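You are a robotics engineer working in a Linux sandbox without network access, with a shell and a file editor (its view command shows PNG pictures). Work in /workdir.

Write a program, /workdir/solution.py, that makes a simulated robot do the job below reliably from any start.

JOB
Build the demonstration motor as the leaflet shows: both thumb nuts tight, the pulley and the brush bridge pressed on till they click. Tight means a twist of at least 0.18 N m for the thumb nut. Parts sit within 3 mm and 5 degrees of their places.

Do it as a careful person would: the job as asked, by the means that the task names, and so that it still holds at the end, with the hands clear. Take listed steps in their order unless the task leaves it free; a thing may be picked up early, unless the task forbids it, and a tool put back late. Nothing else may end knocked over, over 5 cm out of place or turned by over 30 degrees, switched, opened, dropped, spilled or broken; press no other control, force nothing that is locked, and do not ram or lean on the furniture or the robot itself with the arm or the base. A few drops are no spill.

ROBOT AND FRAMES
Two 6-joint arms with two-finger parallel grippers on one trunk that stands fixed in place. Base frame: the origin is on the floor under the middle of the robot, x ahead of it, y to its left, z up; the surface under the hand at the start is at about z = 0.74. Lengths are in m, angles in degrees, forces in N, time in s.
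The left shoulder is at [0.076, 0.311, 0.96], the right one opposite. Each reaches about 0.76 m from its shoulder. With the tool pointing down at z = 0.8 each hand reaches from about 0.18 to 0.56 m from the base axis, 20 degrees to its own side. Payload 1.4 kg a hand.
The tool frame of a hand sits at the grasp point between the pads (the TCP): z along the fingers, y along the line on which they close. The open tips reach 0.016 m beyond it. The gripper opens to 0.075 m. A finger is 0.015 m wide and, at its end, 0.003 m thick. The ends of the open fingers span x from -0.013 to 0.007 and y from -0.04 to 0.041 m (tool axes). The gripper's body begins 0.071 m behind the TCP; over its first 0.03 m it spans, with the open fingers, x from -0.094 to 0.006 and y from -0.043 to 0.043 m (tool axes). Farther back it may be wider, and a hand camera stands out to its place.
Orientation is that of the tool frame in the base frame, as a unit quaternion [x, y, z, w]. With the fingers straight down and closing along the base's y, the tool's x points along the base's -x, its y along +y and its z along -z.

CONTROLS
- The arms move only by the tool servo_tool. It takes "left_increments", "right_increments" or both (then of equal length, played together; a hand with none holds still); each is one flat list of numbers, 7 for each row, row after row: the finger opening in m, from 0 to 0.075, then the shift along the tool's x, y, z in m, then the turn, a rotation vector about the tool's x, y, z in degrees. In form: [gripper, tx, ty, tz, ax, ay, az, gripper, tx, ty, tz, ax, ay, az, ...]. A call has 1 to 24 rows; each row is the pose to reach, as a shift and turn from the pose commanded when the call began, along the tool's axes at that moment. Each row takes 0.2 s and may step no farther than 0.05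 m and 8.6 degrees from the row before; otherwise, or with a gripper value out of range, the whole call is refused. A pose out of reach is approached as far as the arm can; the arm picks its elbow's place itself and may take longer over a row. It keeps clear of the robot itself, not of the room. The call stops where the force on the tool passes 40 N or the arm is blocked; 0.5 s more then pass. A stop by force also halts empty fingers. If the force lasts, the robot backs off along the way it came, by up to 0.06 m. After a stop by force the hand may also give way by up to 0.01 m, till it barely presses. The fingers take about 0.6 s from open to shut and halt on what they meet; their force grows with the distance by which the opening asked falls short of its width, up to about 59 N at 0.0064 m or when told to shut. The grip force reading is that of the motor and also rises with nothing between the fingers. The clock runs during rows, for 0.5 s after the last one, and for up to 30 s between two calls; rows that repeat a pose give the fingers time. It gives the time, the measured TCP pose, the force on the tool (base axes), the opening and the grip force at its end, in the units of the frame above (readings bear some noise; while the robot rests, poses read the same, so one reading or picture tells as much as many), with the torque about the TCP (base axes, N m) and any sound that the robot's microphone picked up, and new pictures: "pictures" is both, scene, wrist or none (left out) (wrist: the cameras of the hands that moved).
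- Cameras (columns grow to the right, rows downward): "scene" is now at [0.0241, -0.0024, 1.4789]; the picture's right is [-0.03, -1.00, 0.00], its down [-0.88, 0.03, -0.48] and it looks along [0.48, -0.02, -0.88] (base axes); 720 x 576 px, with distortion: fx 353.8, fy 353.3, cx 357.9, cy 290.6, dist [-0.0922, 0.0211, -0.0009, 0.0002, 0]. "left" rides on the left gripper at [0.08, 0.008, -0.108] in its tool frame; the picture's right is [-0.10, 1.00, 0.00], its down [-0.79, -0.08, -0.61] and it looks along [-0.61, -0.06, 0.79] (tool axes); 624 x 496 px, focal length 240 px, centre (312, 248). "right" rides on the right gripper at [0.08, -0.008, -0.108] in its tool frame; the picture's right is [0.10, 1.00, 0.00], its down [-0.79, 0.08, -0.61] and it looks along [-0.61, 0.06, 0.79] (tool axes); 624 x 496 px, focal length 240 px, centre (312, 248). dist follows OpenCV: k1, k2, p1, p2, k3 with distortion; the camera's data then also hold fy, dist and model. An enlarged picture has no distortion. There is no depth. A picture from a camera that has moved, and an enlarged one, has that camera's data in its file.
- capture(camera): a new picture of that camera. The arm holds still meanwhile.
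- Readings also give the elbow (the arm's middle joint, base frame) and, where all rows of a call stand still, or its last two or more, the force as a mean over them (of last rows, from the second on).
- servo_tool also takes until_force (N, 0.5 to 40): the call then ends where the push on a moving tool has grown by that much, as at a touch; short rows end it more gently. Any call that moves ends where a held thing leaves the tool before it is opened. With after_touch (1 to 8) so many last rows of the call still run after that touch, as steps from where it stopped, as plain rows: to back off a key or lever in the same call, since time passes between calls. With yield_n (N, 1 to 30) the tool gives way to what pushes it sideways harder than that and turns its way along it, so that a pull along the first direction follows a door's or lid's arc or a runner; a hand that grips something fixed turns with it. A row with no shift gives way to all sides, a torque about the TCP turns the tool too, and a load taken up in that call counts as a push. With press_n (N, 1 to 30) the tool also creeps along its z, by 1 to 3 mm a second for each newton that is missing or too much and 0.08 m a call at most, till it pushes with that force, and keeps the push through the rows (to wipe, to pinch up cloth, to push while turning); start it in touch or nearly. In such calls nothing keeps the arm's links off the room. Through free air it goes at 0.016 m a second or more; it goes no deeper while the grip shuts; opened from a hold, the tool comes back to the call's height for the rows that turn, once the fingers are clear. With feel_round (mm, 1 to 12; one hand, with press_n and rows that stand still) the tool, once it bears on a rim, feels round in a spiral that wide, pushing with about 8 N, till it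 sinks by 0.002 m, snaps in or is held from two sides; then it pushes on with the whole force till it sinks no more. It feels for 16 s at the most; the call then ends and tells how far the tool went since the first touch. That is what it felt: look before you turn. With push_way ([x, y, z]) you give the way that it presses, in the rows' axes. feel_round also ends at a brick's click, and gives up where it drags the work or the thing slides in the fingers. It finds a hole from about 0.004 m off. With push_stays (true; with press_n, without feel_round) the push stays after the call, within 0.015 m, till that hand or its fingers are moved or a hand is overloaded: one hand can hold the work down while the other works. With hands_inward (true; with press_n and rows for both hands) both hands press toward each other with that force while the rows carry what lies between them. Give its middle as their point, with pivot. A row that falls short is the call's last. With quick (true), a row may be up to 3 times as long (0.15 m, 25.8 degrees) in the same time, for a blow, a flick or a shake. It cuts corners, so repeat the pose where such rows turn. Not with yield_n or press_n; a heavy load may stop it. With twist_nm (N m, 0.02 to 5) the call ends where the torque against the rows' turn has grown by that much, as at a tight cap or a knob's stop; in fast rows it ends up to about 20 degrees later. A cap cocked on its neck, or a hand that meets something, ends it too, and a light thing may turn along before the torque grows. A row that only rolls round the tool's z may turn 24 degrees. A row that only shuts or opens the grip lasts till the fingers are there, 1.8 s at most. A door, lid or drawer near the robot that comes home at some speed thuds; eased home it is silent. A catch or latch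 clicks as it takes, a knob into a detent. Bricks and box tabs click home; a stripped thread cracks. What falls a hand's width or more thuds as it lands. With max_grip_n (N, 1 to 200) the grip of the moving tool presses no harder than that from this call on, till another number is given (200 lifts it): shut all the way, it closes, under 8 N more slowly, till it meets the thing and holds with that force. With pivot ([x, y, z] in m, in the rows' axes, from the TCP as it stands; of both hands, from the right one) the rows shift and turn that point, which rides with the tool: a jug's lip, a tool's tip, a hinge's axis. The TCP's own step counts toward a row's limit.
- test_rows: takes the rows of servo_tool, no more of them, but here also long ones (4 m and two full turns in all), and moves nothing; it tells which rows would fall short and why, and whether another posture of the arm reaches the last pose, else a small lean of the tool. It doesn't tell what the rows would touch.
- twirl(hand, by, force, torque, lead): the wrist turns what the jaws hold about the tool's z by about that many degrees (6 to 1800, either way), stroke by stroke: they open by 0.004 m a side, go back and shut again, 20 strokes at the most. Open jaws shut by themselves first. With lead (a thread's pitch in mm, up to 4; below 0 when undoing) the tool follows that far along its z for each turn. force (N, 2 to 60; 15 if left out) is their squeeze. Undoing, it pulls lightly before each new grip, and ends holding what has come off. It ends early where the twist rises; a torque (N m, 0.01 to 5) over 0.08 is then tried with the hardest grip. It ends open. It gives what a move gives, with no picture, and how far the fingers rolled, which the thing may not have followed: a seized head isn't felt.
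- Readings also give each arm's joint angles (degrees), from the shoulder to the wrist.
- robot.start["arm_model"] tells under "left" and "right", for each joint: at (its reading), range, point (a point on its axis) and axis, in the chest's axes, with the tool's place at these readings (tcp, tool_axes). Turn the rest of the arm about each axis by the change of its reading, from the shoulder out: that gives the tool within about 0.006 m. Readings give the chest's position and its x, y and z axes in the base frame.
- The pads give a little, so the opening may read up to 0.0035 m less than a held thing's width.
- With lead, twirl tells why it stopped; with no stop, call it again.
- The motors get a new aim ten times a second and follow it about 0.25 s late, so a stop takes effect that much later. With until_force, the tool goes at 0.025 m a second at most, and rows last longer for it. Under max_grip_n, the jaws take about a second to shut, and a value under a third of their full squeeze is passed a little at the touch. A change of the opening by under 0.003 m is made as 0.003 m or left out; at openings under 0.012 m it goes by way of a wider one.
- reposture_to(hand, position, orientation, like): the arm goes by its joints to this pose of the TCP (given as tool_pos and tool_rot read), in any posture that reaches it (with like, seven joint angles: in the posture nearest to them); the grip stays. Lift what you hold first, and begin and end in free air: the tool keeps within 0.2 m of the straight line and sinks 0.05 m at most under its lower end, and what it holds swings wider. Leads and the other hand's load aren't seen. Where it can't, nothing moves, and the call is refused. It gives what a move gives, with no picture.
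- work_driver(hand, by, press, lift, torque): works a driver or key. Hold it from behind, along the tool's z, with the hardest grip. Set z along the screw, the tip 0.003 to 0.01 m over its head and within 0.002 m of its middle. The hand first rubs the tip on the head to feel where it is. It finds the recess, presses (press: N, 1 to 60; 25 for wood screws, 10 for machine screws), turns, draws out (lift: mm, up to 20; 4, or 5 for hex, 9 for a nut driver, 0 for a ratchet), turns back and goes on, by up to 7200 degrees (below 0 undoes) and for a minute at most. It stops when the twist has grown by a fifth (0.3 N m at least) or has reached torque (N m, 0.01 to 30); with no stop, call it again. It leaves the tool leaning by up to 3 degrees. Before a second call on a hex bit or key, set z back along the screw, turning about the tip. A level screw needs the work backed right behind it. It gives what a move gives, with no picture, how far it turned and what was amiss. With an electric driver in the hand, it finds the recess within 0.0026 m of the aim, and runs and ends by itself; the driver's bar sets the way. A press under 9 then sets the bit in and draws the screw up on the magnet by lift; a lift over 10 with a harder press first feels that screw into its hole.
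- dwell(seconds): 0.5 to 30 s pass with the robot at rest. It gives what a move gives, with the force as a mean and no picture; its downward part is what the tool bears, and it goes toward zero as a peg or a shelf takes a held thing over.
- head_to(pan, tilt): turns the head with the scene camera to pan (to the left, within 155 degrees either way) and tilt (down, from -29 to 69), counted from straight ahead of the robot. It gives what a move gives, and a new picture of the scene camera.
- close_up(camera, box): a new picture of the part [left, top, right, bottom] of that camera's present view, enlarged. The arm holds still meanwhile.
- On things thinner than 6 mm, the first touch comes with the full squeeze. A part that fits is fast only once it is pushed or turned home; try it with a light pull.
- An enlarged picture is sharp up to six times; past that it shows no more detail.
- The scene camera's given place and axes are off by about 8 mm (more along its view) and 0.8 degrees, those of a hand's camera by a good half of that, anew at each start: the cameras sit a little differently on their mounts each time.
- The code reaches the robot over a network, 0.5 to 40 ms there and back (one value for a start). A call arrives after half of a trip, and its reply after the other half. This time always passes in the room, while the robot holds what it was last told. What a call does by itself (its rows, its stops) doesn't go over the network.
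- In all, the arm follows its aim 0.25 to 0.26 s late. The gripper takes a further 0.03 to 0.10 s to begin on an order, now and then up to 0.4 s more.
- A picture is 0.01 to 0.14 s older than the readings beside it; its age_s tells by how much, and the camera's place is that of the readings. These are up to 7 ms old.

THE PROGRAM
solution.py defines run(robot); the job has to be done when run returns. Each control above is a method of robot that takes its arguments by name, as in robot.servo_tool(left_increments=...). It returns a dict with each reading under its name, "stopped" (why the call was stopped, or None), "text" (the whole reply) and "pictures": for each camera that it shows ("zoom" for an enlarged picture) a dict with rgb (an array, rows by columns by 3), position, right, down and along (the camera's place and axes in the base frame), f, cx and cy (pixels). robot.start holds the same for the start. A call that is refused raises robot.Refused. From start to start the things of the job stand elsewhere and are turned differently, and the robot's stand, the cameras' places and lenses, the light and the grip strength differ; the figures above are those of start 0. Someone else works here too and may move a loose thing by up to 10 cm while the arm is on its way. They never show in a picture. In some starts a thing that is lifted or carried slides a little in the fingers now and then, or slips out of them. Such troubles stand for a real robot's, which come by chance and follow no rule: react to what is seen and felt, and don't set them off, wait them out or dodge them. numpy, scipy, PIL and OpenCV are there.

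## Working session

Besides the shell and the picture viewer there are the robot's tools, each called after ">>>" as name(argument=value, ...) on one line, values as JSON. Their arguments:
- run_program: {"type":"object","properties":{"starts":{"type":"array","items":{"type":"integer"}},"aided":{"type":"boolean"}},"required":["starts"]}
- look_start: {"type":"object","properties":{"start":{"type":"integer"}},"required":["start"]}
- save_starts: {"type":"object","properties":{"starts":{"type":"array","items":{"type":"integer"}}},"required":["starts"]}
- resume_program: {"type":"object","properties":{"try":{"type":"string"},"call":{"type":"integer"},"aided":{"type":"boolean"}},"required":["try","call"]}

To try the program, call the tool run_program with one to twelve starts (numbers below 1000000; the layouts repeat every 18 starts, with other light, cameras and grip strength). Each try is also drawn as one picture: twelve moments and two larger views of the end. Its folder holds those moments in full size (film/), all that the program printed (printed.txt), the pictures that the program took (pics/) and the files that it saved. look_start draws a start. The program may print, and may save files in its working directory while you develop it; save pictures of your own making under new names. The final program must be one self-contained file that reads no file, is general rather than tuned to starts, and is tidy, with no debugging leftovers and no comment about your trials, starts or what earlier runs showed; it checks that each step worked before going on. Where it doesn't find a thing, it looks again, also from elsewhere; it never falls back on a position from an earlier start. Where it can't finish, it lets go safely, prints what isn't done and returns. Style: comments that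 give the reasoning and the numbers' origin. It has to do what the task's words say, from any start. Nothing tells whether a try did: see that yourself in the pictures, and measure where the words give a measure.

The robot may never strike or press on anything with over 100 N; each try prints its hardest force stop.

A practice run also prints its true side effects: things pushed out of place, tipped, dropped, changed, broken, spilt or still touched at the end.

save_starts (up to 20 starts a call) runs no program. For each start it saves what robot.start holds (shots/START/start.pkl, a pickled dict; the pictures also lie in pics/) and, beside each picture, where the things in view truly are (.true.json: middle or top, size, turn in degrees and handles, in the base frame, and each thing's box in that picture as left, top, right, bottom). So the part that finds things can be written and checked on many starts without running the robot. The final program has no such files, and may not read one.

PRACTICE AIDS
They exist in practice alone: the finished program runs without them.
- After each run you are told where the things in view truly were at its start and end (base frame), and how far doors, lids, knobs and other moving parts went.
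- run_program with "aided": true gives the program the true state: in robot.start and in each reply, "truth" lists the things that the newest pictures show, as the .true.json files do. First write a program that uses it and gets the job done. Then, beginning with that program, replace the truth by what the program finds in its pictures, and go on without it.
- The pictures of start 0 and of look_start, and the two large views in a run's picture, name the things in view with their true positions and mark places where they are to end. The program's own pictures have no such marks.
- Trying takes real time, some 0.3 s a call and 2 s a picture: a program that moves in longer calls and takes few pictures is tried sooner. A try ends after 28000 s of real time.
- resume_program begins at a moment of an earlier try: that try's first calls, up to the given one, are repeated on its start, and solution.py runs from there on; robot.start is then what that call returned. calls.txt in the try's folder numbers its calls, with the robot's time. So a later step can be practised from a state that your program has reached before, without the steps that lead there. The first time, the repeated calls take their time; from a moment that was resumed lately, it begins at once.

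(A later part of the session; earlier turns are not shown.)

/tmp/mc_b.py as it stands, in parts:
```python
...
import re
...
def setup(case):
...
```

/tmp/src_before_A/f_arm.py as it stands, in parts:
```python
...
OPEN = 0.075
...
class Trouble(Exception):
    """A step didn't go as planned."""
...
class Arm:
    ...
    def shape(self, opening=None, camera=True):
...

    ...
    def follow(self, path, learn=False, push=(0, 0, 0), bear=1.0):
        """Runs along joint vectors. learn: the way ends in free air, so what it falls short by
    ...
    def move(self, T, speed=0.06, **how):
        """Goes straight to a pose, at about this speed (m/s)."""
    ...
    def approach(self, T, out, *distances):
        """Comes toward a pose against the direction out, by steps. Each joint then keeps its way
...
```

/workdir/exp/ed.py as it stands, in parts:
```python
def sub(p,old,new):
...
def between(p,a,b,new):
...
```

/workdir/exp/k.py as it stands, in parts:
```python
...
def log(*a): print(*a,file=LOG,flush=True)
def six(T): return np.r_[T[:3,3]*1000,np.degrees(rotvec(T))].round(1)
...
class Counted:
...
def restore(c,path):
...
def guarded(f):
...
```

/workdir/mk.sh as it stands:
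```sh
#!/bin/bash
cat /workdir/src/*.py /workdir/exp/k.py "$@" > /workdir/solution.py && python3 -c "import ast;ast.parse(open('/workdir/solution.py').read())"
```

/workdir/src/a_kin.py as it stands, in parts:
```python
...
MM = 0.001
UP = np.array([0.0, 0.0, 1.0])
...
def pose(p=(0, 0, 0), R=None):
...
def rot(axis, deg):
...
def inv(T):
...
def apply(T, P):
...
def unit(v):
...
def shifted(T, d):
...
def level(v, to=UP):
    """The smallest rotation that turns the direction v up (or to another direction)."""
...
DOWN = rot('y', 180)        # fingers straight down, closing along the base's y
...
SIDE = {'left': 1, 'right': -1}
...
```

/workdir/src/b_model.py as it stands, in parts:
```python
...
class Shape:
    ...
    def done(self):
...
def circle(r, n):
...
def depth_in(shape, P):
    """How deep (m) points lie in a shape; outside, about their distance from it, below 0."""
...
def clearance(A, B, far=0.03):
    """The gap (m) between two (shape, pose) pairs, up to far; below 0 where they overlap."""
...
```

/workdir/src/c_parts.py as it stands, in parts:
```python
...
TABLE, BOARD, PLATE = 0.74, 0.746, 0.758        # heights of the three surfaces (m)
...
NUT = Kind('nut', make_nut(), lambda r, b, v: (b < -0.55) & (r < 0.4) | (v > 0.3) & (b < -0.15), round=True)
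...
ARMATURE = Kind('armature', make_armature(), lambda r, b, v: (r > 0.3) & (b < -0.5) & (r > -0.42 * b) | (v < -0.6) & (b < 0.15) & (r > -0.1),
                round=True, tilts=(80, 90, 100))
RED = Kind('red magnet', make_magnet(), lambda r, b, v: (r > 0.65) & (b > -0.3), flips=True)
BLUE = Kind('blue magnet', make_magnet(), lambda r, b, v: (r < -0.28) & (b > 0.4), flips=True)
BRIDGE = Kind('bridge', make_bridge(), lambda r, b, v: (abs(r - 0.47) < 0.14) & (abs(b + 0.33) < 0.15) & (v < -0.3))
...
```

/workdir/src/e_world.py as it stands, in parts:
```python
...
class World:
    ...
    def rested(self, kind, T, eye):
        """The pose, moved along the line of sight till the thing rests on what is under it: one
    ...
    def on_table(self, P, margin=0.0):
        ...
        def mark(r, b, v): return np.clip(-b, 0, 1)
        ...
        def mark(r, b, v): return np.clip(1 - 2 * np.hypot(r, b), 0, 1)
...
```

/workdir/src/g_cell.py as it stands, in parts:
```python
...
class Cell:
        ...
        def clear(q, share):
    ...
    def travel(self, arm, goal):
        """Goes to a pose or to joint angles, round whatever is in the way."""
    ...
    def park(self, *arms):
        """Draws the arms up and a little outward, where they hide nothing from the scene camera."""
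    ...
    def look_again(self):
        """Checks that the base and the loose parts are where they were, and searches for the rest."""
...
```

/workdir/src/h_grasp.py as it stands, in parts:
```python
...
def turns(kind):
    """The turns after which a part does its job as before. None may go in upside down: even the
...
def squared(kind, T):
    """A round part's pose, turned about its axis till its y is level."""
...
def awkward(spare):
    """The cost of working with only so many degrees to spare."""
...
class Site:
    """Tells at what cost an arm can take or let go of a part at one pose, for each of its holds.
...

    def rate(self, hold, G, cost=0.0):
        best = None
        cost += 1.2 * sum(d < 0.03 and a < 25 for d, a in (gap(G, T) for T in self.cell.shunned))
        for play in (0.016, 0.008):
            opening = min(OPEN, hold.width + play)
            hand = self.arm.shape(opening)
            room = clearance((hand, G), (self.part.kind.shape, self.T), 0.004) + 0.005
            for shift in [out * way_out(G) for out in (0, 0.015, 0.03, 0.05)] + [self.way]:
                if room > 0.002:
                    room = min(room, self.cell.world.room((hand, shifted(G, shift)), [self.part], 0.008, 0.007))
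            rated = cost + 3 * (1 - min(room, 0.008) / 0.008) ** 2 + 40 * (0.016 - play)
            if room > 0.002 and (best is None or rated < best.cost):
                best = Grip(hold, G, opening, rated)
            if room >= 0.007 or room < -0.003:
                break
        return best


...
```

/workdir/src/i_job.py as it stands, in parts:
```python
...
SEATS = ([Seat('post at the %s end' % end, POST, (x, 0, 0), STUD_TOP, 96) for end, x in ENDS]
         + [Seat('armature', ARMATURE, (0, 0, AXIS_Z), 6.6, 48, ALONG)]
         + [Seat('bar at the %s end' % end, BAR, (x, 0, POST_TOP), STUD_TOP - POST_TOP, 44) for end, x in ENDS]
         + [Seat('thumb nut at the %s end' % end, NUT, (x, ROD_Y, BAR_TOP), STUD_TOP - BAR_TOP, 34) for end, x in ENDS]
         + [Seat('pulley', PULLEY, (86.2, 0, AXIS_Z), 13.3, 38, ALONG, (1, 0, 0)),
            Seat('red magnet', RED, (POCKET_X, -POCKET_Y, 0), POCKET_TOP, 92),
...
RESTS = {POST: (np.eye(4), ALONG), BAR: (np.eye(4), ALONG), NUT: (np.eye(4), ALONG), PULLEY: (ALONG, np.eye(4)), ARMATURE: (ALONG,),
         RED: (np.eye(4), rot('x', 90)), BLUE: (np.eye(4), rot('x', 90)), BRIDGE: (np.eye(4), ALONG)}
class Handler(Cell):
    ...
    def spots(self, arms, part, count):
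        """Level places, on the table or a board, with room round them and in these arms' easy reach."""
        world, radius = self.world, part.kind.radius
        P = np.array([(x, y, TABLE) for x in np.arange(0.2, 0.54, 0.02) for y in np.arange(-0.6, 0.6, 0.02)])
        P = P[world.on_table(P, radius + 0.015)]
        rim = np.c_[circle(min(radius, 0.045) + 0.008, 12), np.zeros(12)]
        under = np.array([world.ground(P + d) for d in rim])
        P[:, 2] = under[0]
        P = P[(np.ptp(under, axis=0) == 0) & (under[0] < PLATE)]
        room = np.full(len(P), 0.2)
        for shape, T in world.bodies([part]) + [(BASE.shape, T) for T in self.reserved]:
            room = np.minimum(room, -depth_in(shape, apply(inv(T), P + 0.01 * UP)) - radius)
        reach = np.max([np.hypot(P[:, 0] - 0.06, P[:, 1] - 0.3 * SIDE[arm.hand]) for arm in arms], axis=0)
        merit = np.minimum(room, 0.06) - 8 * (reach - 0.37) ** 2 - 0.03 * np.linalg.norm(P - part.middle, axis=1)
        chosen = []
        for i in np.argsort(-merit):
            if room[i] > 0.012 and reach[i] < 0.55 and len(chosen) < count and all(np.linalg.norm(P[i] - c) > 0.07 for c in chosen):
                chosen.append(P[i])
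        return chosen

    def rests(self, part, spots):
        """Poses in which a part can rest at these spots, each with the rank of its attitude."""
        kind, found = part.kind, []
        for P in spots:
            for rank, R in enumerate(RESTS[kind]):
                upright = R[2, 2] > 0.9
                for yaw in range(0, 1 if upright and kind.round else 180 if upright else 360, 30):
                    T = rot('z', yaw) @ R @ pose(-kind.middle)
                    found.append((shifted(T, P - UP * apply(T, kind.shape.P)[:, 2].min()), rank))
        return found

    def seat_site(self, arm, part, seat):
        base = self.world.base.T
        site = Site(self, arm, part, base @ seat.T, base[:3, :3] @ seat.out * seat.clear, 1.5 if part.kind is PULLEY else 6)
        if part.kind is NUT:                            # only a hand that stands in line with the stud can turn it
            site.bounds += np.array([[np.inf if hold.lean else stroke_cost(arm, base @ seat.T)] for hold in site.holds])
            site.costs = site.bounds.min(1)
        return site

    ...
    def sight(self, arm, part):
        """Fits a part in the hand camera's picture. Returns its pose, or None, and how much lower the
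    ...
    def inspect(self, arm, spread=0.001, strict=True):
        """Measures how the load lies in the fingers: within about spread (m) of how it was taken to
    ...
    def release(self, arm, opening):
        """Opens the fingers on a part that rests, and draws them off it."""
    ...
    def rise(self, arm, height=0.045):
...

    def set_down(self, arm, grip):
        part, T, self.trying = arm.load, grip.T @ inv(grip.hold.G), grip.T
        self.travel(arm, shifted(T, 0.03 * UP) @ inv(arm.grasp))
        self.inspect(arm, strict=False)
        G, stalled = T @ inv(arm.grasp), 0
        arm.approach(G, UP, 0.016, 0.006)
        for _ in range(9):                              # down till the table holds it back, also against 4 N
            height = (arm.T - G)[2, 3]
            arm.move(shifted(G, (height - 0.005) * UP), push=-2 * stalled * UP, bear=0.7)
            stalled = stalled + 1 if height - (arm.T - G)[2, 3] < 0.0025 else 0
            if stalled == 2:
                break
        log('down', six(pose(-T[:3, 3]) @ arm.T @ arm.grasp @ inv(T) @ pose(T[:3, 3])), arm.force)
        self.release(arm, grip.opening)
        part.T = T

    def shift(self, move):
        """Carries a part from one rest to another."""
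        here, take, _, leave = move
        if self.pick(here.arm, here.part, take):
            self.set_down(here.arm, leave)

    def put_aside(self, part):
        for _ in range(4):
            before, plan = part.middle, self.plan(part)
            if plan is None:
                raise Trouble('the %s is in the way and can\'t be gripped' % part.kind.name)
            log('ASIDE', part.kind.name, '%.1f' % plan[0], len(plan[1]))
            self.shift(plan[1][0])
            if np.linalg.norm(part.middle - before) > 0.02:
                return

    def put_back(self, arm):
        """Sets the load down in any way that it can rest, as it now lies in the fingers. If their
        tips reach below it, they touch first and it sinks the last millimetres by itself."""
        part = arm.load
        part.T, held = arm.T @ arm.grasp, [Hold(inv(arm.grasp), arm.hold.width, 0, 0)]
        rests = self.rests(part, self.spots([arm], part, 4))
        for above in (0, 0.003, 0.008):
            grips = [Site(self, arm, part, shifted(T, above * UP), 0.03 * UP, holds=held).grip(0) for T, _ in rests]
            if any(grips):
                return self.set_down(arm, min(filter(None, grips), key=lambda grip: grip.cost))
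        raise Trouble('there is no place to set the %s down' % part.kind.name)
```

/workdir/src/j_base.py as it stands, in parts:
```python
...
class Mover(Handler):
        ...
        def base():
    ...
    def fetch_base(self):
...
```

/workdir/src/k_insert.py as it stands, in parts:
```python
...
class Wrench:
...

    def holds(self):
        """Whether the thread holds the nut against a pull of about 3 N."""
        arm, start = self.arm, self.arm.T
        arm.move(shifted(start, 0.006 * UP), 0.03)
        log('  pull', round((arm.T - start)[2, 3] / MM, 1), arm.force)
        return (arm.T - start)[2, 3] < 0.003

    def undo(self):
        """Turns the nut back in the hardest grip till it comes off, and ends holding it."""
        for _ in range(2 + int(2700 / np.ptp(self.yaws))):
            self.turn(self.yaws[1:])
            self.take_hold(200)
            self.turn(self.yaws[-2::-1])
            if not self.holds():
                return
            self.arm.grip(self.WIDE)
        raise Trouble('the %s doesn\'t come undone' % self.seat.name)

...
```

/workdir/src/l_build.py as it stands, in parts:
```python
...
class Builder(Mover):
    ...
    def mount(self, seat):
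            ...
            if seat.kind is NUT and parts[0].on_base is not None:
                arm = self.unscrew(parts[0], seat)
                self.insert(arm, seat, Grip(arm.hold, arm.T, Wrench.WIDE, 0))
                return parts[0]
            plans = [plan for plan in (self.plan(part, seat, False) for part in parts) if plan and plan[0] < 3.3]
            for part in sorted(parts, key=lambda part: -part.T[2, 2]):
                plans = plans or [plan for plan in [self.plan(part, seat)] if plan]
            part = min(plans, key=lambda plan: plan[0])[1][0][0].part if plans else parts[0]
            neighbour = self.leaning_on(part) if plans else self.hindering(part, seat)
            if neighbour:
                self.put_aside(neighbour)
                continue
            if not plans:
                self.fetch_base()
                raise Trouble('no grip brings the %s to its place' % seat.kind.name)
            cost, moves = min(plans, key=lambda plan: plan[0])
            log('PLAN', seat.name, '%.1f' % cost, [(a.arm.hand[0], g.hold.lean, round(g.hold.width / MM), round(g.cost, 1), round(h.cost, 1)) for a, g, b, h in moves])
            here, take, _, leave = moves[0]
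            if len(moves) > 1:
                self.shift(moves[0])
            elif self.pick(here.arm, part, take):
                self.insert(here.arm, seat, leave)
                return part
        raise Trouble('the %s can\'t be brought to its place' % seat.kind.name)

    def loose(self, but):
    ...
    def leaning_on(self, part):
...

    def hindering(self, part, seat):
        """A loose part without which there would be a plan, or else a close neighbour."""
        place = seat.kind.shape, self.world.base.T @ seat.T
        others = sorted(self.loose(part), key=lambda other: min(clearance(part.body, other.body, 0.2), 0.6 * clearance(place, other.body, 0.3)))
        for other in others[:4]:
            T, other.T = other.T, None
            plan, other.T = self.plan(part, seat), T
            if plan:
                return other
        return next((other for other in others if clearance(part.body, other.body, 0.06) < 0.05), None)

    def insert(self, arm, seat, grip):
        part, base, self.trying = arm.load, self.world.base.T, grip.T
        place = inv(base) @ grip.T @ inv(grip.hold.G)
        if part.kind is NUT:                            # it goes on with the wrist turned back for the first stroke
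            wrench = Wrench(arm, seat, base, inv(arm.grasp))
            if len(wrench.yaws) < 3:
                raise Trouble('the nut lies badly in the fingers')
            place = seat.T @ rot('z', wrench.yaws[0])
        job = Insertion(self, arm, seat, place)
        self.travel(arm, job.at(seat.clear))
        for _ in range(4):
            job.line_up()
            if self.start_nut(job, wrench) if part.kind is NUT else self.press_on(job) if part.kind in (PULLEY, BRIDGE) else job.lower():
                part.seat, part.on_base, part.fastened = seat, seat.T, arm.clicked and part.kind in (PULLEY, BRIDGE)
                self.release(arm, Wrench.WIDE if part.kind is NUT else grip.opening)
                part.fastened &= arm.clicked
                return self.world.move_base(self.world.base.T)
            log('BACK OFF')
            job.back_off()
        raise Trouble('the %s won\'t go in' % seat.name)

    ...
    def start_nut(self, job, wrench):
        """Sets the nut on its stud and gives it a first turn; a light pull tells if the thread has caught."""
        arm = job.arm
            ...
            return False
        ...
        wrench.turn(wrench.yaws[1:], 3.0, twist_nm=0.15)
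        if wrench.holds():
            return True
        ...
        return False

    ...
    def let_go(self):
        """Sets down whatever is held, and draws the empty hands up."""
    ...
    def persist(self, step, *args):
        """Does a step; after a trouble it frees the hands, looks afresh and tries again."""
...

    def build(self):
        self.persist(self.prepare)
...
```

```bash
cd /workdir; cat > /tmp/e3.py <<'EOF'
import sys; sys.path.insert(0,'/workdir/exp')
from ed import *
sub('i_job.py',"""        world, radius = self.world, part.kind.radius
        P = np.array([(x, y, TABLE)""","""        world, radius = self.world, min(part.kind.radius, 0.055)
        P = np.array([(x, y, TABLE)""")
between('i_job.py',"    def rests(self, part, spots):","    def seat_site(",'''    def rests(self, part, spots):
        """Poses in which a part can rest at these spots, each with the rank of its attitude. The way
        that it lies now ranks last: it may have to be brought nearer before it can be turned over."""
        kind, found, attitudes = part.kind, [], list(RESTS[part.kind])
        up = np.rint(0.7 * squared(kind, part.T)[2, :3])            # the axis that points up, if one does
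        if up @ up == 1 and kind is not ARMATURE and all((R @ turns(kind))[:, 2, :3].dot(up).max() < 0.9 for R in attitudes):
            attitudes.append(pose(R=level(up)))
        for P, (rank, R) in itertools.product(spots, enumerate(attitudes)):
            upright = abs(R[2, 2]) > 0.9
            for yaw in range(0, 1 if upright and kind.round else 180 if upright else 360, 30):
                T = rot('z', yaw) @ R @ pose(-kind.middle)
                T = shifted(T, P - UP * apply(T, kind.shape.P)[:, 2].min())
                if kind is not ARMATURE or self.world.room((kind.shape, shifted(T, 0.008 * UP)), [part], 0.01) > 0.007:
                    found.append((T, rank))
        return found

''')
between('i_job.py',"    def put_aside(self, part):","    def put_back(",'''    def put_aside(self, part):
        for _ in range(4):
            before, plan = part.middle, self.plan(part)
            if plan:
                log('ASIDE', part.kind.name, '%.1f' % plan[0], len(plan[1]))
                self.shift(plan[1][0])
            elif not self.nudge(part):
                raise Trouble('the %s is in the way and can\\'t be gripped' % part.kind.name)
            if part.T is None or np.linalg.norm(part.middle - before) > 0.02:
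                return

    def nudges(self, part):
        """Ways to draw a part along under the shut fingertips, best first: each an arm, its pose on
        the part and a shift. Best is a free way to a place where the part can be gripped."""
        kind, world, options = part.kind, self.world, []
        inner = apply(part.T, kind.shape.filling[depth_in(kind.shape, kind.shape.filling) > 0.002])
        column = min(inner, key=lambda P: np.linalg.norm((P - part.middle)[:2])) + np.outer(np.arange(0, 0.08, 0.0005), UP)
        top = column[depth_in(kind.shape, apply(inv(part.T), column)) > 0][-1]
        tools = np.array([pose(top) @ rot('z', yaw) @ DOWN @ rot('y', tilt) @ pose((0, 0, -0.016))
                          for yaw in range(0, 360, 15) for tilt in range(-60, 46, 15)])

        def room(shift):
            return world.room((kind.shape, shifted(part.T, shift + 0.003 * UP)), [part], 0.002)
        for way in np.vstack([np.c_[circle(length, 12), np.zeros(12)] for length in (0.03, 0.07)]):
            end = shifted(part.T, way)
            if not world.on_table(part.middle + way, 0.03) or min(room(t * way) for t in (0.2, 0.4, 0.6, 0.8, 1)) < min(0, room(0 * way) - 0.0005):
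                continue
            for arm in self.arms:
                spare = np.min([arm.spare(shifted(tools, d)) for d in (0.04 * UP, 0 * way, way)], axis=0)
                costs = awkward(spare) + 1.5 * (1 + tools[:, 2, 2])
                free = (i for i in np.argsort(costs)[:60] if spare[i] > 1 and
                        all(world.room((arm.shape(0.0), shifted(tools[i], t * way)), [part], 0.004) > 0.002 for t in (0, 0.5, 1)))
                for i in itertools.islice(free, 1):
                    grip = Site(self, arm, part, world.rested(kind, end, end[:3, 3] + 9 * UP)).cheapest()
                    reach = np.hypot(*(part.middle + way - (0.06, 0.3 * SIDE[arm.hand], 0))[:2])
                    options.append((costs[i] + (grip.cost if grip else 8) + 10 * abs(reach - 0.37), arm, tools[i], way))
        return [option[1:] for option in sorted(options, key=lambda option: option[0])]

    def nudge(self, part):
        """Moves a part that no grip can take: the pads' rubber, pressed on it with 5 N, holds it
        better than the table does. Returns whether there was a way to try."""
        for arm, G, way in self.nudges(part)[:1]:
            log('NUDGE', part.kind.name, arm.hand, six(G), way)
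            self.park(*(other for other in self.arms if other is not arm))
            arm.grip(0.03)
            self.travel(arm, shifted(G, 0.04 * UP))
            T, drop = self.sight(arm, part)
            if T is not None:
                G = shifted(G, apply(T, part.kind.middle) - part.middle - drop * UP)
                arm.grip(0.004)
                arm.approach(G, UP, 0.02, 0.008, 0.002)
                arm.move(shifted(G, -0.003 * UP), push=-5 * UP)
                log('  on it', six(inv(G) @ arm.T), arm.force)
                arm.move(shifted(G, way - 0.003 * UP), 0.04, push=3 * unit(way) - 5 * UP)
                log('  drawn', six(inv(shifted(G, way)) @ arm.T), arm.force)
                arm.follow([arm.q])
                self.rise(arm)
            part.T = part.on_base = None
            self.look_again()
            return True
        return False

''')
sub('h_grasp.py',"""    def rate(self, hold, G, cost=0.0):
""","""    def cheapest(self):
        \"\"\"The first grip that the surroundings allow, trying the handiest holds first; or None.\"\"\"
        return next(filter(None, (self.grip(h) for h in np.argsort(self.costs) if np.isfinite(self.costs[h]))), None)

    def rate(self, hold, G, cost=0.0):
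""")
sub('l_build.py',"""            neighbour = self.leaning_on(part) if plans else self.hindering(part, seat)
            if neighbour:
                self.put_aside(neighbour)
                continue
            if not plans:
                self.fetch_base()
                raise Trouble('no grip brings the %s to its place' % seat.kind.name)
""","""            if not plans:
                self.make_way(part, seat)
                continue
            if self.leaning_on(part):
                self.put_aside(self.leaning_on(part))
                continue
""")
between('l_build.py',"    def hindering(self, part, seat):","    def insert(",'''    def make_way(self, part, seat):
        """No grip brings a part to its seat: moves a loose part that hinders, the base or the part itself."""
        place = seat.kind.shape, self.world.base.T @ seat.T
        others = sorted(self.loose(part), key=lambda other: min(clearance(part.body, other.body, 0.2), 0.6 * clearance(place, other.body, 0.3)))
        for other in others[:4]:
            T, other.T = other.T, None
            plan, other.T = self.plan(part, seat), T
            if plan:
                return self.put_aside(other)
        if not any(self.seat_site(arm, part, seat).cheapest() for arm in self.arms):
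            self.fetch_base()
        elif self.nudge(part):
            return
        elif others and clearance(part.body, others[0].body, 0.06) < 0.05:
            return self.put_aside(others[0])
        raise Trouble('no grip brings the %s to its place' % seat.kind.name)

''')
EOF
python /tmp/e3.py; ./mk.sh exp/full.py; cat >> /tmp/mc_b.py <<'EOF'
if ARGS[:1]==['way']:
  for n,case in enumerate(cases):
    if case[4]: continue
    c,part,seat=setup(case); t=time.time(); res=[]
    for k in range(3):
      plan=c.plan(part,seat)
      if plan: res.append('%.1f/%d'%(plan[0],len(plan[1]))); break
      class Stop(Exception): pass
      def aside(o):
          p=c.plan(o); res.append('aside '+o.kind.name+('' if p else ' FAIL'))
          if p: o.T=p[1][-1][3].T@inv(p[1][-1][3].hold.G)
      def nudge(p):
          o=c.nudges(p)
          if o: res.append('nudge %s %s'%(o[0][0].hand,(o[0][2]*1000).round())); p.T=shifted(p.T,o[0][2]); p.T=c.world.rested(p.kind,p.T,p.T[:3,3]+9*UP)
          return bool(o)
      c.put_aside=aside; c.nudge=nudge; c.fetch_base=lambda: res.append('fetch')
      try: c.make_way(part,seat)
      except Trouble: res.append('GIVEUP'); break
    print(n,case[0],part.kind.name,(apply(case[3],part.kind.middle)*1000).round(),case[3][2,:3].round(1),res,'%.1fs'%(time.time()-t),flush=True)
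EOF
timeout 550 python /tmp/mc_b.py way
```

```text
13 025_start18/cp_0.pkl post [539.  98. 767.] [ 0.  0. -1.] ['7.1/4'] 1.5s
17 026_start37/cp_8.pkl blue magnet [ 482. -118.  783.] [-1.  0.  0.] ['nudge right [-35. -61.   0.]', '5.1/3'] 6.4s
18 026_start37/cp_9.pkl bridge [ 517. -189.  766.] [0. 1. 0.] ['5.2/3'] 0.2s
21 025_start27/cp_9.pkl bridge [ 417. -176.  766.] [0. 1. 0.] ['5.3/3'] 0.2s
22 026_start39/cp_base.pkl post [652. 127. 749.] [-1.  0.  0.] ['nudge left [-61.  35.   0.]', 'nudge left [ 0. 70.  0.]', '6.2/3'] 5.0s
23 026_start36/cp_0.pkl post [573.  17. 767.] [ 0.  0. -1.] ['nudge left [-61.  35.   0.]', 'nudge left [-35.  61.   0.]', 'nudge left [-70.   0.   0.]'] 17.4s
28 026_start30/cp_7.pkl red magnet [ 452. -290.  771.] [-1.  0.  0.] ['4.6/3'] 0.2s
29 026_start38/cp_base.pkl post [546. 242. 755.] [-1.  0.  0.] ['aside nut', '3.8/2'] 1.2s
32 025_start20/cp_base.pkl post [416. 170. 772.] [0. 1. 0.] ['5.7/2'] 0.2s
36 025_start19/cp_4.pkl nut [672. -39. 748.] [0. 0. 1.] ['fetch', 'GIVEUP'] 2.5s
38 025_start26/cp_6.pkl pulley [320. -38. 775.] [-1.  0.  0.] ['GIVEUP'] 23.3s
43 025_start29/cp_base.pkl post [256. 125. 749.] [-1.  0.  0.] ['nudge left [26. 15.  0.]', '5.0/3'] 2.3s
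45 026_start37/cp_8.pkl blue magnet [ 441. -309.  765.] [-1.  0.  0.] ['5.0/3'] 0.4s
66 025_start29/cp_3.pkl bar [379.  32. 767.] [-1.  0.  0.] ['GIVEUP'] 3.6s
72 026_start36/cp_base.pkl post [348. 130. 766.] [0. 1. 0.] ['5.7/2'] 0.1s
82 026_start36/cp_7.pkl red magnet [335. -98. 765.] [-1.  0.  0.] ['5.7/3'] 0.3s
83 025_start24/cp_7.pkl red magnet [ 553. -380.  771.] [-1.  0.  0.] ['4.6/3'] 0.1s
92 026_start40/cp_4.pkl nut [384.  78. 766.] [0. 0. 1.] ['nudge left [ 0. 30.  0.]', '1.3/1'] 35.8s
99 026_start40/cp_6.pkl pulley [ 422. -244.  754.] [0. 0. 1.] ['fetch', 'GIVEUP'] 11.3s
100 025_start22/cp_base.pkl post [469. 117. 749.] [1. 0. 0.] ['nudge left [70.  0.  0.]', '5.9/3'] 6.0s
104 025_start24/cp_0.pkl post [591. 334. 767.] [ 0.  0. -1.] ['7.4/4'] 0.2s
111 025_start21/cp_1.pkl armature [ 391. -377.  768.] [-1.  0.  0.] ['2.4/2'] 0.2s
122 026_start33/cp_8.pkl blue magnet [601. -71. 765.] [-1.  0.  0.] ['5.2/3'] 0.7s
126 025_start28/cp_9.pkl bridge [ 600. -273.  766.] [0. 1. 0.] ['5.6/3'] 0.1s
127 025_start19/cp_base.pkl post [668. -42. 767.] [0. 0. 1.] ['aside bar', '6.5/2'] 3.3s
128 026_start32/cp_4.pkl nut [252.  17. 766.] [0. 0. 1.] ['nudge right [15. 26.  0.]', '1.5/1'] 18.7s
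133 026_start38/cp_0.pkl post [633. 113. 767.] [ 0.  0. -1.] ['7.5/4'] 1.2s
151 025_start29/cp_base.pkl post [345. 281. 773.] [ 0.  0. -1.] ['6.8/4'] 1.1s
163 026_start32/cp_0.pkl post [417. 174. 772.] [0. 1. 0.] ['5.6/2'] 0.3s
193 025_start19/cp_2.pkl bar [565. -48. 767.] [-1.  0.  0.] ['nudge right [-61.  35.   0.]', '9.8/3'] 5.3s
200 025_start23/cp_0.pkl post [301. 155. 767.] [ 0.  0. -1.] ['6.7/4'] 0.1s
204 026_start31/cp_1.pkl armature [ 209. -384.  762.] [-1.  0.  0.] ['nudge right [30.  0.  0.]', '1.5/1'] 4.1s
208 025_start29/cp_0.pkl post [487. 268. 773.] [ 0.  0. -1.] ['6.9/4'] 0.7s
229 025_start24/cp_base.pkl post [444. 115. 773.] [ 0.  0. -1.] ['8.1/4'] 1.0s
234 026_start32/cp_3.pkl bar [384.   0. 767.] [-1.  0.  0.] ['GIVEUP'] 4.6s
```

```bash
cd /workdir; sed -n 338,356p runs/026_start43/calls.txt | cut -c1-120; ./lg 026_start33 "CHECKPOINT 8" 30 | cut -c1-160; tail -5 runs/026_start33/calls.txt | cut -c1-100; grep -n "left the tool" runs/026_start33/log.txt | cut -c1-100
```

```text
338 436.7 s servo_tool
339 439.3 s servo_tool
340 441.4 s servo_tool
341 442.7 s servo_tool
342 443.4 s reposture_to
343 445.0 s servo_tool
344 445.9 s servo_tool
345 446.8 s servo_tool
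346 447.8 s servo_tool
347 448.7 s servo_tool
348 449.6 s servo_tool
349 450.5 s servo_tool
350 451.5 s servo_tool
351 453.0 s servo_tool
352 453.0 s close_up
353 453.1 s close_up
354 454.8 s servo_tool
355 455.6 s reposture_to
356 455.6 s close_up
CHECKPOINT 8 call 726 sim 1063 wall 1701 cpu 67
PLAN blue magnet 3.0 [('r', -15, 50, (0.7), (1.3))] cpu 0.4
RESTATE right [ 0. 0.5 -0.7 0.6 0. 0. ] [ 0.2 0.3 -0.9 0.5 -0.1 -0.3] None
n092_sight blue magnet 0.96 0.002 [-0.1 0.7 0.3] [ 2.7 -1.9 -0.4]
pick right blue magnet lean -15 w 49.6/50.0 [-0.3 -0.2 1.3 -0.1 0.2 0.2] drop 2.3 [0.62 0.45 1.75]
n093_held blue magnet 0.62 125 [ 5.2 0.2 10.9 0.5 2.1 -0.3]
 SAYS 737 servo_tool ['stopped in row 8 (right hand): the held thing left the tool; the commanded pose is now the measured one']
STOPPED right stopped in row 8 (right hand): the held thing left the tool; the commanded pose is now the measured one
TROUBLE the right arm was stopped: stopped in row 8 (right hand): the held thing left the tool; the commanded pose is now the measured one
base 0.92 [ 0.4 1. -0.2 0. -0. -0.4]
spot blue magnet 0.95
GOAL [363. 46. 758. 0. 0. -39.] [355. 45. 758. 0. 0. -39.] effort 1.6 -> 0.1 []
TROUBLE no hand can grip the base
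base 0.92 [ 0. -0. -0.2 0. -0. -0. ]
GOAL [363. 46. 758. 0. 0. -39.] [355. 45. 758. 0. 0. -39.] effort 1.6 -> 0.1 []
TROUBLE no hand can grip the base
base 0.92 [ 0. -0. -0.2 0. -0. 0. ]
GOAL [363. 46. 758. 0. 0. -39.] [355. 45. 758. 0. 0. -39.] effort 1.6 -> 0.1 []
TROUBLE no hand can grip the base
base 0.92 [-0. -0. -0.2 0. -0. -0. ]
GOAL [363. 46. 758. 0. 0. -39.] [355. 45. 758. 0. 0. -39.] effort 1.6 -> 0.1 []
TROUBLE no hand can grip the base
base 0.92 [ 0. 0. -0.2 0. -0. -0. ]
GOAL [363. 46. 758. 0. 0. -39.] [355. 45. 758. 0. 0. -39.] effort 1.6 -> 0.1 []
TROUBLE no hand can grip the base
base 0.92 [-0. -0. -0.2 0. -0. 0. ]
GOAL [363. 46. 758. 0. 0. -39.] [355. 45. 758. 0. 0. -39.] effort 1.6 -> 0.1 []
TROUBLE no hand can grip the base
GAVE UP no hand can grip the base
755 1113.5 s close_up
756 1113.9 s close_up
757 1120.0 s close_up
758 1120.1 s close_up
759 1120.5 s close_up
354:  SAYS 737 servo_tool ['stopped in row 8 (right hand): the held thing left the tool; the command
355:STOPPED right stopped in row 8 (right hand): the held thing left the tool; the commanded pose is
356:TROUBLE the right arm was stopped: stopped in row 8 (right hand): the held thing left the tool; 
```

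```bash
cd /workdir; cat > /tmp/sl.py <<'EOF'
import glob,re
for f in sorted(glob.glob('/workdir/runs/02[56]_*/log.txt')):
    L=[re.sub(r'\s+',' ',l).replace('np.float64','') for l in open(f)]; seq=[]
    def flush():
        if seq and any(x.startswith(('!','*')) for x in seq): print(f.split('/')[3][4:],' '.join(seq))
    for l in L:
        if l.startswith('pick'): flush(); seq=[' '.join(l.split()[1:4])]
        m=re.match(r'n\d+_held (.*?) (\d\.\d\d) (\d+) \[(.*)\]',l)
        if m:
            v=[float(x) for x in m.group(4).split()]; d=(v[0]**2+v[2]**2)**.5
            seq.append(('*' if d>3.5 or abs(v[4])>6 else '')+'%.0f/%.0f'%(d,v[4]))
        if 'left the tool' in l and l.startswith('STOPPED'): seq.append('!OUT')
        elif l.startswith('TROUBLE') and 'left the tool' not in l: seq.append('T:'+l[8:45].replace(' ','_'))
        if l.startswith('down'): seq.append('down')
        if l.startswith('lined'): seq.append('lined')
    flush()
EOF
python /tmp/sl.py | cut -c1-170; cat > exp/r43.py <<'EOF'
def run(robot):
    c=Builder(Counted(robot)); restore(c,'/workdir/runs/026_start43/cp_nut_5.pkl')
    def go():
        w=c.world
        nut=next(p for p in w.parts if p.seat is SEATS[5]); nut.fastened=True
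        c.arms[0].unsure=True; c.arms[0].command=c.arms[0].q.copy()
        nut.seat,nut.fastened,nut.on_base=None,False,shifted(SEATS[5].T,0.006*UP)
        c.persist(c.mount,SEATS[5]); log('MOUNTED')
        for k in (RED,NUT,BRIDGE):
            p=next(p for p in w.parts if p.kind is k and not p.seat); b=p.middle
            try: c.nudge(p)
            except Trouble as e: log('TROUBLE',e); c.let_go()
            log('NUDGED',k.name,p.T is not None and ((p.middle-b)*1000).round())
    guarded(go)
EOF
./mk.sh exp/r43.py
```

```text
start20 left post lean 0/0 !OUT
start20 left post lean 1/0 !OUT T:the_post_is_not_where_it_was_
start20 left post lean 1/-0 !OUT
start21 left nut lean 1/-0 T:the_nut_lies_badly_in_the_fingers_ !OUT
start24 left post lean 1/-0 !OUT
start24 right post lean 0/0 *8/-4 0/-0 lined 3/-0
start24 right blue magnet !OUT
start25 right bar lean *9/-1 1/-0 0/-0 lined 1/-0 0/0 0/-0 lined 3/2 1/-0 0/1 0/0 lined 1/-0 0/-0 0/1 0/0 lined 1/-1 T:the_bar_at_the_pulley_end_won't_go_in 1/1 down
start25 right bar lean *6/1 2/-1 1/-0 lined 0/-0 0/0 0/-0 lined 0/-0 0/-0 0/0 0/-0 lined 0/-0 0/0 0/-0 0/-0 0/0 0/-0 lined 0/0 0/-0 0/0 0/-0 0/0 T:the_bar_at_the_pulley_e
start25 right bar lean *2/6 1/-2 1/-1 lined 1/-0 0/0 0/0
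start26 left post lean 0/-0 !OUT
start26 left bridge lean 1/-1 0/-0 *6/0 lined
start27 right bridge lean 2/0 *2/-21 T:the_base_is_not_where_it_was_ *2/12 down T:the_bridge_is_not_where_it_was_ T:the_bridge_is_in_the_way_and_can't_be T:the_bridge_is_
start28 right pulley lean *4/-4 3/-0 0/-0 lined 0/0 0/-0
start28 right blue magnet 1/-0 *7/-2 0/-0 lined
start29 left bar lean 1/0 !OUT
start33 right blue magnet *12/2 !OUT T:no_hand_can_grip_the_base_ T:no_hand_can_grip_the_base_ T:no_hand_can_grip_the_base_ T:no_hand_can_grip_the_base_ T:no_hand_can_gri
start34 left post lean 0/-0 0/0 0/-0 !OUT
start36 right pulley lean 1/-0 !OUT
start37 right nut lean *4/-5 0/0 0/0 lined 0/-0
start37 right pulley lean *2/-6 0/0 T:the_pulley_lies_badly_in_the_fingers_ 0/-0 down
start39 left post lean *4/-4 0/1 0/0 lined 0/0 0/0 0/0 0/0 0/0 0/-0 0/0 0/0 0/-0 0/0 lined 0/-0 0/0 *4/-5 1/1 0/1 0/1
start39 right nut lean !OUT T:no_grip_brings_the_nut_to_its_place_ T:no_grip_brings_the_nut_to_its_place_ T:no_grip_brings_the_nut_to_its_place_ T:no_grip_brings_the_nut_
start40 right pulley lean 0/0 0/0 0/-0 lined 0/-0 0/-0 lined 0/-0 0/0 lined 0/0 0/-0 lined T:the_pulley_won't_go_in_ 0/0 !OUT
start40 left pulley lean 1/0 *3/32 T:the_pulley_doesn't_lie_in_the_fingers 0/0 down
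```

>>> resume_program(try="026_start43", call=351)

```text
start 43: the program ran to its end; ended at 685 s after 157 calls; force stops 0; side effects: none; picture: runs/029_start43/film.png
truly, at the start (base frame, m): motor base middle [0.412, -0.019, 0.785], turned -150.0 degrees; bearing post middle [0.532, 0.275, 0.773], turned -168.0 degrees; bearing bar middle [0.416, 0.153, 0.752], turned 128.0 degrees; bearing post middle [0.457, 0.25, 0.773], turned 51.0 degrees; bearing bar middle [0.332, 0.114, 0.749], turned -91.0 degrees; armature middle [0.36, -0.31, 0.776], turned 0.0 degrees; red magnet middle [0.606, -0.38, 0.75], turned 62.0 degrees; blue magnet middle [0.443, -0.252, 0.781], turned -98.0 degrees; thumb nut middle [0.482, 0.14, 0.751], turned 67.0 degrees; pulley middle [0.53, -0.249, 0.753], turned 66.0 degrees; brush bridge middle [0.286, -0.242, 0.753], turned 180.0 degrees; bearing board middle [0.44, 0.243, 0.743], turned -84.0 degrees; armature board middle [0.43, -0.31, 0.759], turned -90.0 degrees; motor leaflet middle [0.717, -0.056, 0.873], turned -95.0 degrees
truly, at the end (base frame, m): motor base middle [0.356, 0.029, 0.785], turned -179.0 degrees; bearing post middle [0.286, 0.027, 0.785], turned -179.0 degrees; bearing bar middle [0.426, 0.031, 0.818], turned -179.0 degrees; bearing post middle [0.426, 0.03, 0.785], turned 1.0 degrees; bearing bar middle [0.286, 0.027, 0.818], turned -179.0 degrees; armature middle [0.348, 0.029, 0.808], turned -88.0 degrees; red magnet middle [0.613, -0.354, 0.75], turned 63.0 degrees; blue magnet middle [0.443, -0.252, 0.781], turned -98.0 degrees; thumb nut middle [0.426, 0.014, 0.836], turned 16.0 degrees; thumb nut middle [0.393, -0.051, 0.752], turned -6.0 degrees; pulley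 middle [0.53, -0.249, 0.753], turned 66.0 degrees; brush bridge middle [0.287, -0.189, 0.752], turned 135.0 degrees; armature board middle [0.43, -0.31, 0.759], turned -90.0 degrees; bearing board middle [0.439, 0.243, 0.743], turned -84.0 degrees
Trying again: the fingers don't close on the thumb nut at the commutator end
Trying again: the nut doesn't sit in its place
```

```bash
cd /workdir; ./lg 029_start43 . 140 | cut -c1-170
```

```text
n001_base 0.85 269 [ 0.8 1.4 -0.1 -0. -0.3 -0.3]
n002_seated nut 0.94 72 [0.2 0.2 6. ] [ -0.3 0.5 -12.5]
 turn 0.1 [ 1.3 -0.3 1.4 0.2 -0.2 0. ] [ 1.7 -2. 0.8] [0.04 0.03 0.04] w 48.0 None
 turn -0.3 [-2.5 -0.2 1.4 -0.2 -0.5 -0. ] [0.7 0.5 1.6] [-0.22 -0.3 0. ] w 23.0 None
 pull 0.2 [-1.9 0.8 -4.9]
 turn 0.5 [ 1.6 -1.1 1.5 0.1 0.1 0. ] [ 0.1 0.8 -1. ] [ 0.01 -0.02 0.04] w 48.0 None
 turn -0.2 [-3.2 -0.7 1.4 -0.2 -0.2 -0. ] [ 1.3 -0.3 -0.6] [ 0.01 0.04 -0.02] w 24.5 None
 pull 2.8 [-1.3 0. -1.3]
 turn 0.4 [ 2. 1.6 1.5 0.3 -0. 0. ] [ 2.2 -3. 0.1] [0.03 0.02 0.03] w 47.5 None
 turn -0.2 [ 1.5 -2.1 1.5 0.1 0.2 -0. ] [ 1.9 -1. 1.3] [ 0.04 -0.02 0. ] w 24.5 None
 pull 2.1 [ 0. 0.3 -0.6]
 turn 0.3 [ 1.2 -1. 2.4 0.3 -0. 0. ] [ 1.5 -1.1 0.1] [ 0.01 -0.01 0.03] w 47.5 None
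TROUBLE the fingers don't close on the thumb nut at the commutator end
base 0.89 [-0.6 0.5 -0.3 -0.1 0.1 -0.1]
CHECKPOINT t34 call 34 sim 509 wall 111 cpu 4
RESTATE left [-0.2 -0.2 0.6 -0.8 -0. -0.2] [ 0.3 -0.2 -0.2 -0. -0. 0.5] None
n003_base 0.82 274 [ 1.9 1.3 -0.2 0.2 -0.5 -0.1]
n004_seated nut 0.19 75 [ 0.9 -1.1 0.9] [-2.1 0.5 -0.5]
TROUBLE the nut doesn't sit in its place
base 0.89 [ 0. 0. -0.2 -0.1 0. -0. ]
spot nut 0.97
CHECKPOINT t47 call 47 sim 524 wall 128 cpu 5
PLAN thumb nut at the commutator end 2.6 [('l', -40, 26, (0.2), (0.4)), ('l', 0, 26, (0.0), (0.1))]
n005_sight nut 0.89 0.002 [0.2 0. 0. ] [-1.4 1.1 -0.4]
pick left nut lean -40 w 23.2/25.6 [ 0. 1.6 -0.2 -0.3 0.1 -0. ] drop 2.4 [ 1.16 -0.95 2.52]
n006_held nut 0.86 66 [-0.4 0. -0.5 -0.9 -0.1 -0.4]
n007_held nut 0.83 66 [ 0.1 0. -0.1 -0.5 -0.1 -0.6]
down [-1.5 -0. -2.2 -0. -0.3 -0.1] [-4.6 1.1 9.9]
PLAN thumb nut at the commutator end 1.0 [('l', 0, 26, (0.0), (0.1))]
n008_sight nut 0.94 0.002 [-0.2 -0.1 -0. ] [-0.9 1.8 0.9]
pick left nut lean 0 w 23.2/25.6 [ 0. -0.3 0.4 0.1 -0. -0.3] drop 1.1 [-0.34 -0.05 1.13]
n009_held nut 0.87 59 [-0.5 0. 0.2 -0. -0.3 -3. ]
n010_held nut 0.90 60 [-0. 0. 0.1 -0.1 0.1 -1.4]
n011_base 0.82 262 [ 1.4 0.9 -0.7 0.1 -0.2 -0.2]
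n012_held nut 0.90 60 [-0. 0. 0. -0.1 0. -0.5]
n013_base 0.83 240 [ 1.4 1. -0.6 0.3 -0.3 -0. ]
lined [-0.6 -0.4 12.2 0.2 0.3 0.1]
 feed 0 [ 0.3 0.6 8. 0. 0.1 -0.1] [-0.2 -0.1 0.8]
 feed 1 [-0.4 -0.7 5.8 -0.1 0. -0.1] [ 0.6 -0.7 3.3]
 on stud [ 0.5 0.6 5.9 -0.1 0.1 -0.2] [1.3 0.6 5.2]
 turn 0.1 [-0.1 0.6 -0.2 -0.1 -0.2 0. ] [ 1.7 -2. 4.2] [0.07 0.24 0.03] w 23.2 None
 pull 0.7 [-0.7 1.2 -4.8]
MOUNTED
NUDGE red magnet right [ 605.7 -384.2 774. 0. 150. 0. ] [0. 0.03 0. ]
RESTATE right [ 0.2 -0. 0.1 -0.9 -0.1 -0.1] [-0.3 -0.5 -0.1 0.2 0.1 0.4] None
n014_sight red magnet 0.97 0.002 [-0.8 -0.4 0.1] [-2.7 0.1 -2.7]
 on it [-2.5 -1.3 -2.2 0.1 0.1 0.1] [-1.2 1.3 8.4]
 drawn [-8.3 0.8 0.4 -0.3 -1.6 -0.5] [ 0.7 -3.4 7.8]
base 0.90 [-0. -0. -0.3 -0.1 0. -0. ]
spot red magnet 0.94
NUDGED red magnet [ 7. 26. -0.]
NUDGE nut right [ 402.6 -5.4 786.7 -58. -140. -15.5] [-0. -0.07 0. ]
n015_sight nut 1.00 0.002 [0.1 1.2 0. ] [-3.5 2. 2.3]
 on it [ 0.1 1.5 -1. -0.4 -0.3 -0.4] [1.8 0.1 7.1]
 drawn [-22.8 -13.1 12.2 3. -4.3 0.3] [ 1.8 0. -0.4]
base 0.89 [ 0. -0. -0.3 -0.1 0.1 0. ]
spot nut 0.93
NUDGED nut [ 3. -50. -13.]
NUDGE bridge right [ 283.5 -253.2 776.1 -127.3 127.3 0. ] [0. 0.07 0. ]
n016_sight bridge 0.84 0.002 [ 0.5 -0.9 0.4] [-0.9 -1.1 2. ]
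 on it [-1.5 0.7 -1. 0.2 0.2 -0.2] [-1.9 0.8 12.8]
 drawn [10.1 2.1 -0.7 -0.2 2.5 0.4] [-0.6 -4.6 8.4]
base 0.90 [-0. 0. -0.3 -0.1 0.1 0. ]
spot bridge 0.91
NUDGED bridge [ 0. 53. -1.]
```

```bash
cd /workdir; cat > /tmp/e4.py <<'EOF'
import sys; sys.path.insert(0,'/workdir/exp')
from ed import *
between('k_insert.py',"    def holds(self):","    def undo(self):",'''    def holds(self, ahead):
        """Whether the thread holds the nut when the hand aims so far (m) upward: 0.5 N for each mm."""
        arm, start = self.arm, self.arm.T
        arm.move(shifted(start, ahead * UP), 0.03)
        log('  pull', round((arm.T - start)[2, 3] / MM, 1), arm.force)
        return (arm.T - start)[2, 3] < ahead / 2

''')
sub('k_insert.py',"            if not self.holds():","            if not self.holds(0.011):")
sub('l_build.py',"        if wrench.holds():","        if wrench.holds(0.006):")
between('l_build.py',"    def build(self):",None,'''    def build(self, to_do):
        """Works through the leaflet's steps, and strikes each off the list once it has been seen done."""
        self.persist(self.prepare)
        mark(self, 'cal')
        self.persist(self.fetch_base)
        mark(self, 'base')
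        # The magnets alone stand loose, so they are checked once more at the end.
        for seat in SEATS + [seat for seat in SEATS if seat.kind in (RED, BLUE)]:
            self.shunned = []
            to_do.add(seat)
            self.persist(self.fit_part, seat)
            to_do.remove(seat)
            mark(self, str(SEATS.index(seat)))

    def withdraw(self):
        """Frees the hands and draws them clear. A load for which no place is found is lowered where it
        is, till something bears it."""
        for last_resort in (False, False, True, True):
            try:
                for arm in self.arms:
                    if arm.load and last_resort:
                        self.touch_down(arm, arm.T, 60)
                        self.release(arm, min(OPEN, arm.width + 0.012))
                self.let_go()
                return self.park()
            except (Trouble, ValueError, self.robot.Refused) as trouble:
                print('While drawing the hands clear:', trouble)


def run(robot):
    builder, to_do = Builder(robot), set(SEATS)
    try:
        builder.build(to_do)
    except Trouble as trouble:
        print('Giving up:', trouble)
        log('GAVE UP', trouble)
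    builder.withdraw()
    if to_do:
        print('Not done:', ', '.join(seat.name for seat in SEATS if seat in to_do))
    else:
        print('The motor is built.')
        log('DONE')
''')
between('i_job.py',"    def set_down(self, arm, grip):","    def shift(self, move):",'''    def touch_down(self, arm, G, steps):
        """Goes down on the line through a pose, 5 mm a step, till something holds the hand back, also against 4 N."""
        stalled = 0
        for _ in range(steps):
            height = (arm.T - G)[2, 3]
            arm.move(shifted(G, (height - 0.005) * UP), push=-2 * stalled * UP, bear=0.7)
            stalled = stalled + 1 if height - (arm.T - G)[2, 3] < 0.0025 else 0
            if stalled == 2:
                break

    def set_down(self, arm, grip):
        part, T, self.trying = arm.load, grip.T @ inv(grip.hold.G), grip.T
        self.travel(arm, shifted(T, 0.03 * UP) @ inv(arm.grasp))
        self.inspect(arm, strict=False)
        G = T @ inv(arm.grasp)
        arm.approach(G, UP, 0.016, 0.006)
        self.touch_down(arm, G, 9)
        log('down', six(pose(-T[:3, 3]) @ arm.T @ arm.grasp @ inv(T) @ pose(T[:3, 3])), arm.force)
        self.release(arm, grip.opening)
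        part.T = T

''')
EOF
python /tmp/e4.py; cat > exp/full.py <<'EOF'
run0=run
def run(robot):
    guarded(lambda: run0(Counted(robot)))
EOF
./mk.sh exp/full.py; cat exp/t1.py; cat mk.sh
```

```text
import os,sys; os.chdir('/tmp'); exec(open('/workdir/solution.py').read())
def log(*a): print(*a)
class Fake: Refused=Exception; start=pickle.load(open('/workdir/shots/0/start.pkl','rb'))
rng=np.random.default_rng(0)
for h in SIDE:
    for _ in range(200):
        q=rng.uniform([-60,-20,40,-60,40,-110],[60,60,120,80,140,110]); e=np.abs(ik(h,fk(h,q))-q).max()
        if e>1e-6 and slack(q)>0: print('ik',q,e)
for f in sys.argv[1:]:
    c=Builder(Fake); restore(c,'/workdir/runs/'+f); t=time.time(); way,bl=c.base_goal(); print('goal t',time.time()-t)
    if len(way)>1: arm,G=c.base_grip(way[-1]); print(arm.hand,six(G))
    c.world.move_base(way[-1])
    for seat in SEATS:
        part=[p for p in c.world.parts if p.kind is seat.kind and not p.seat][0]
        if part.T is None: continue
        t=time.time(); plan=c.plan(part,seat)
        print(seat.name,plan and ('%.1f'%plan[0],[(a.arm.hand[0],g.hold.lean,round(g.hold.width/MM),round(float(g.cost),1),round(float(h.cost),1)) for a,g,b,h in plan[1]]),'%.1fs'%(time.time()-t))
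        part.seat=seat; part.on_base=seat.T; c.world.move_base(c.world.base.T)
#!/bin/bash
cat /workdir/src/*.py /workdir/exp/k.py "$@" > /workdir/solution.py && python3 -c "import ast;ast.parse(open('/workdir/solution.py').read())"
```

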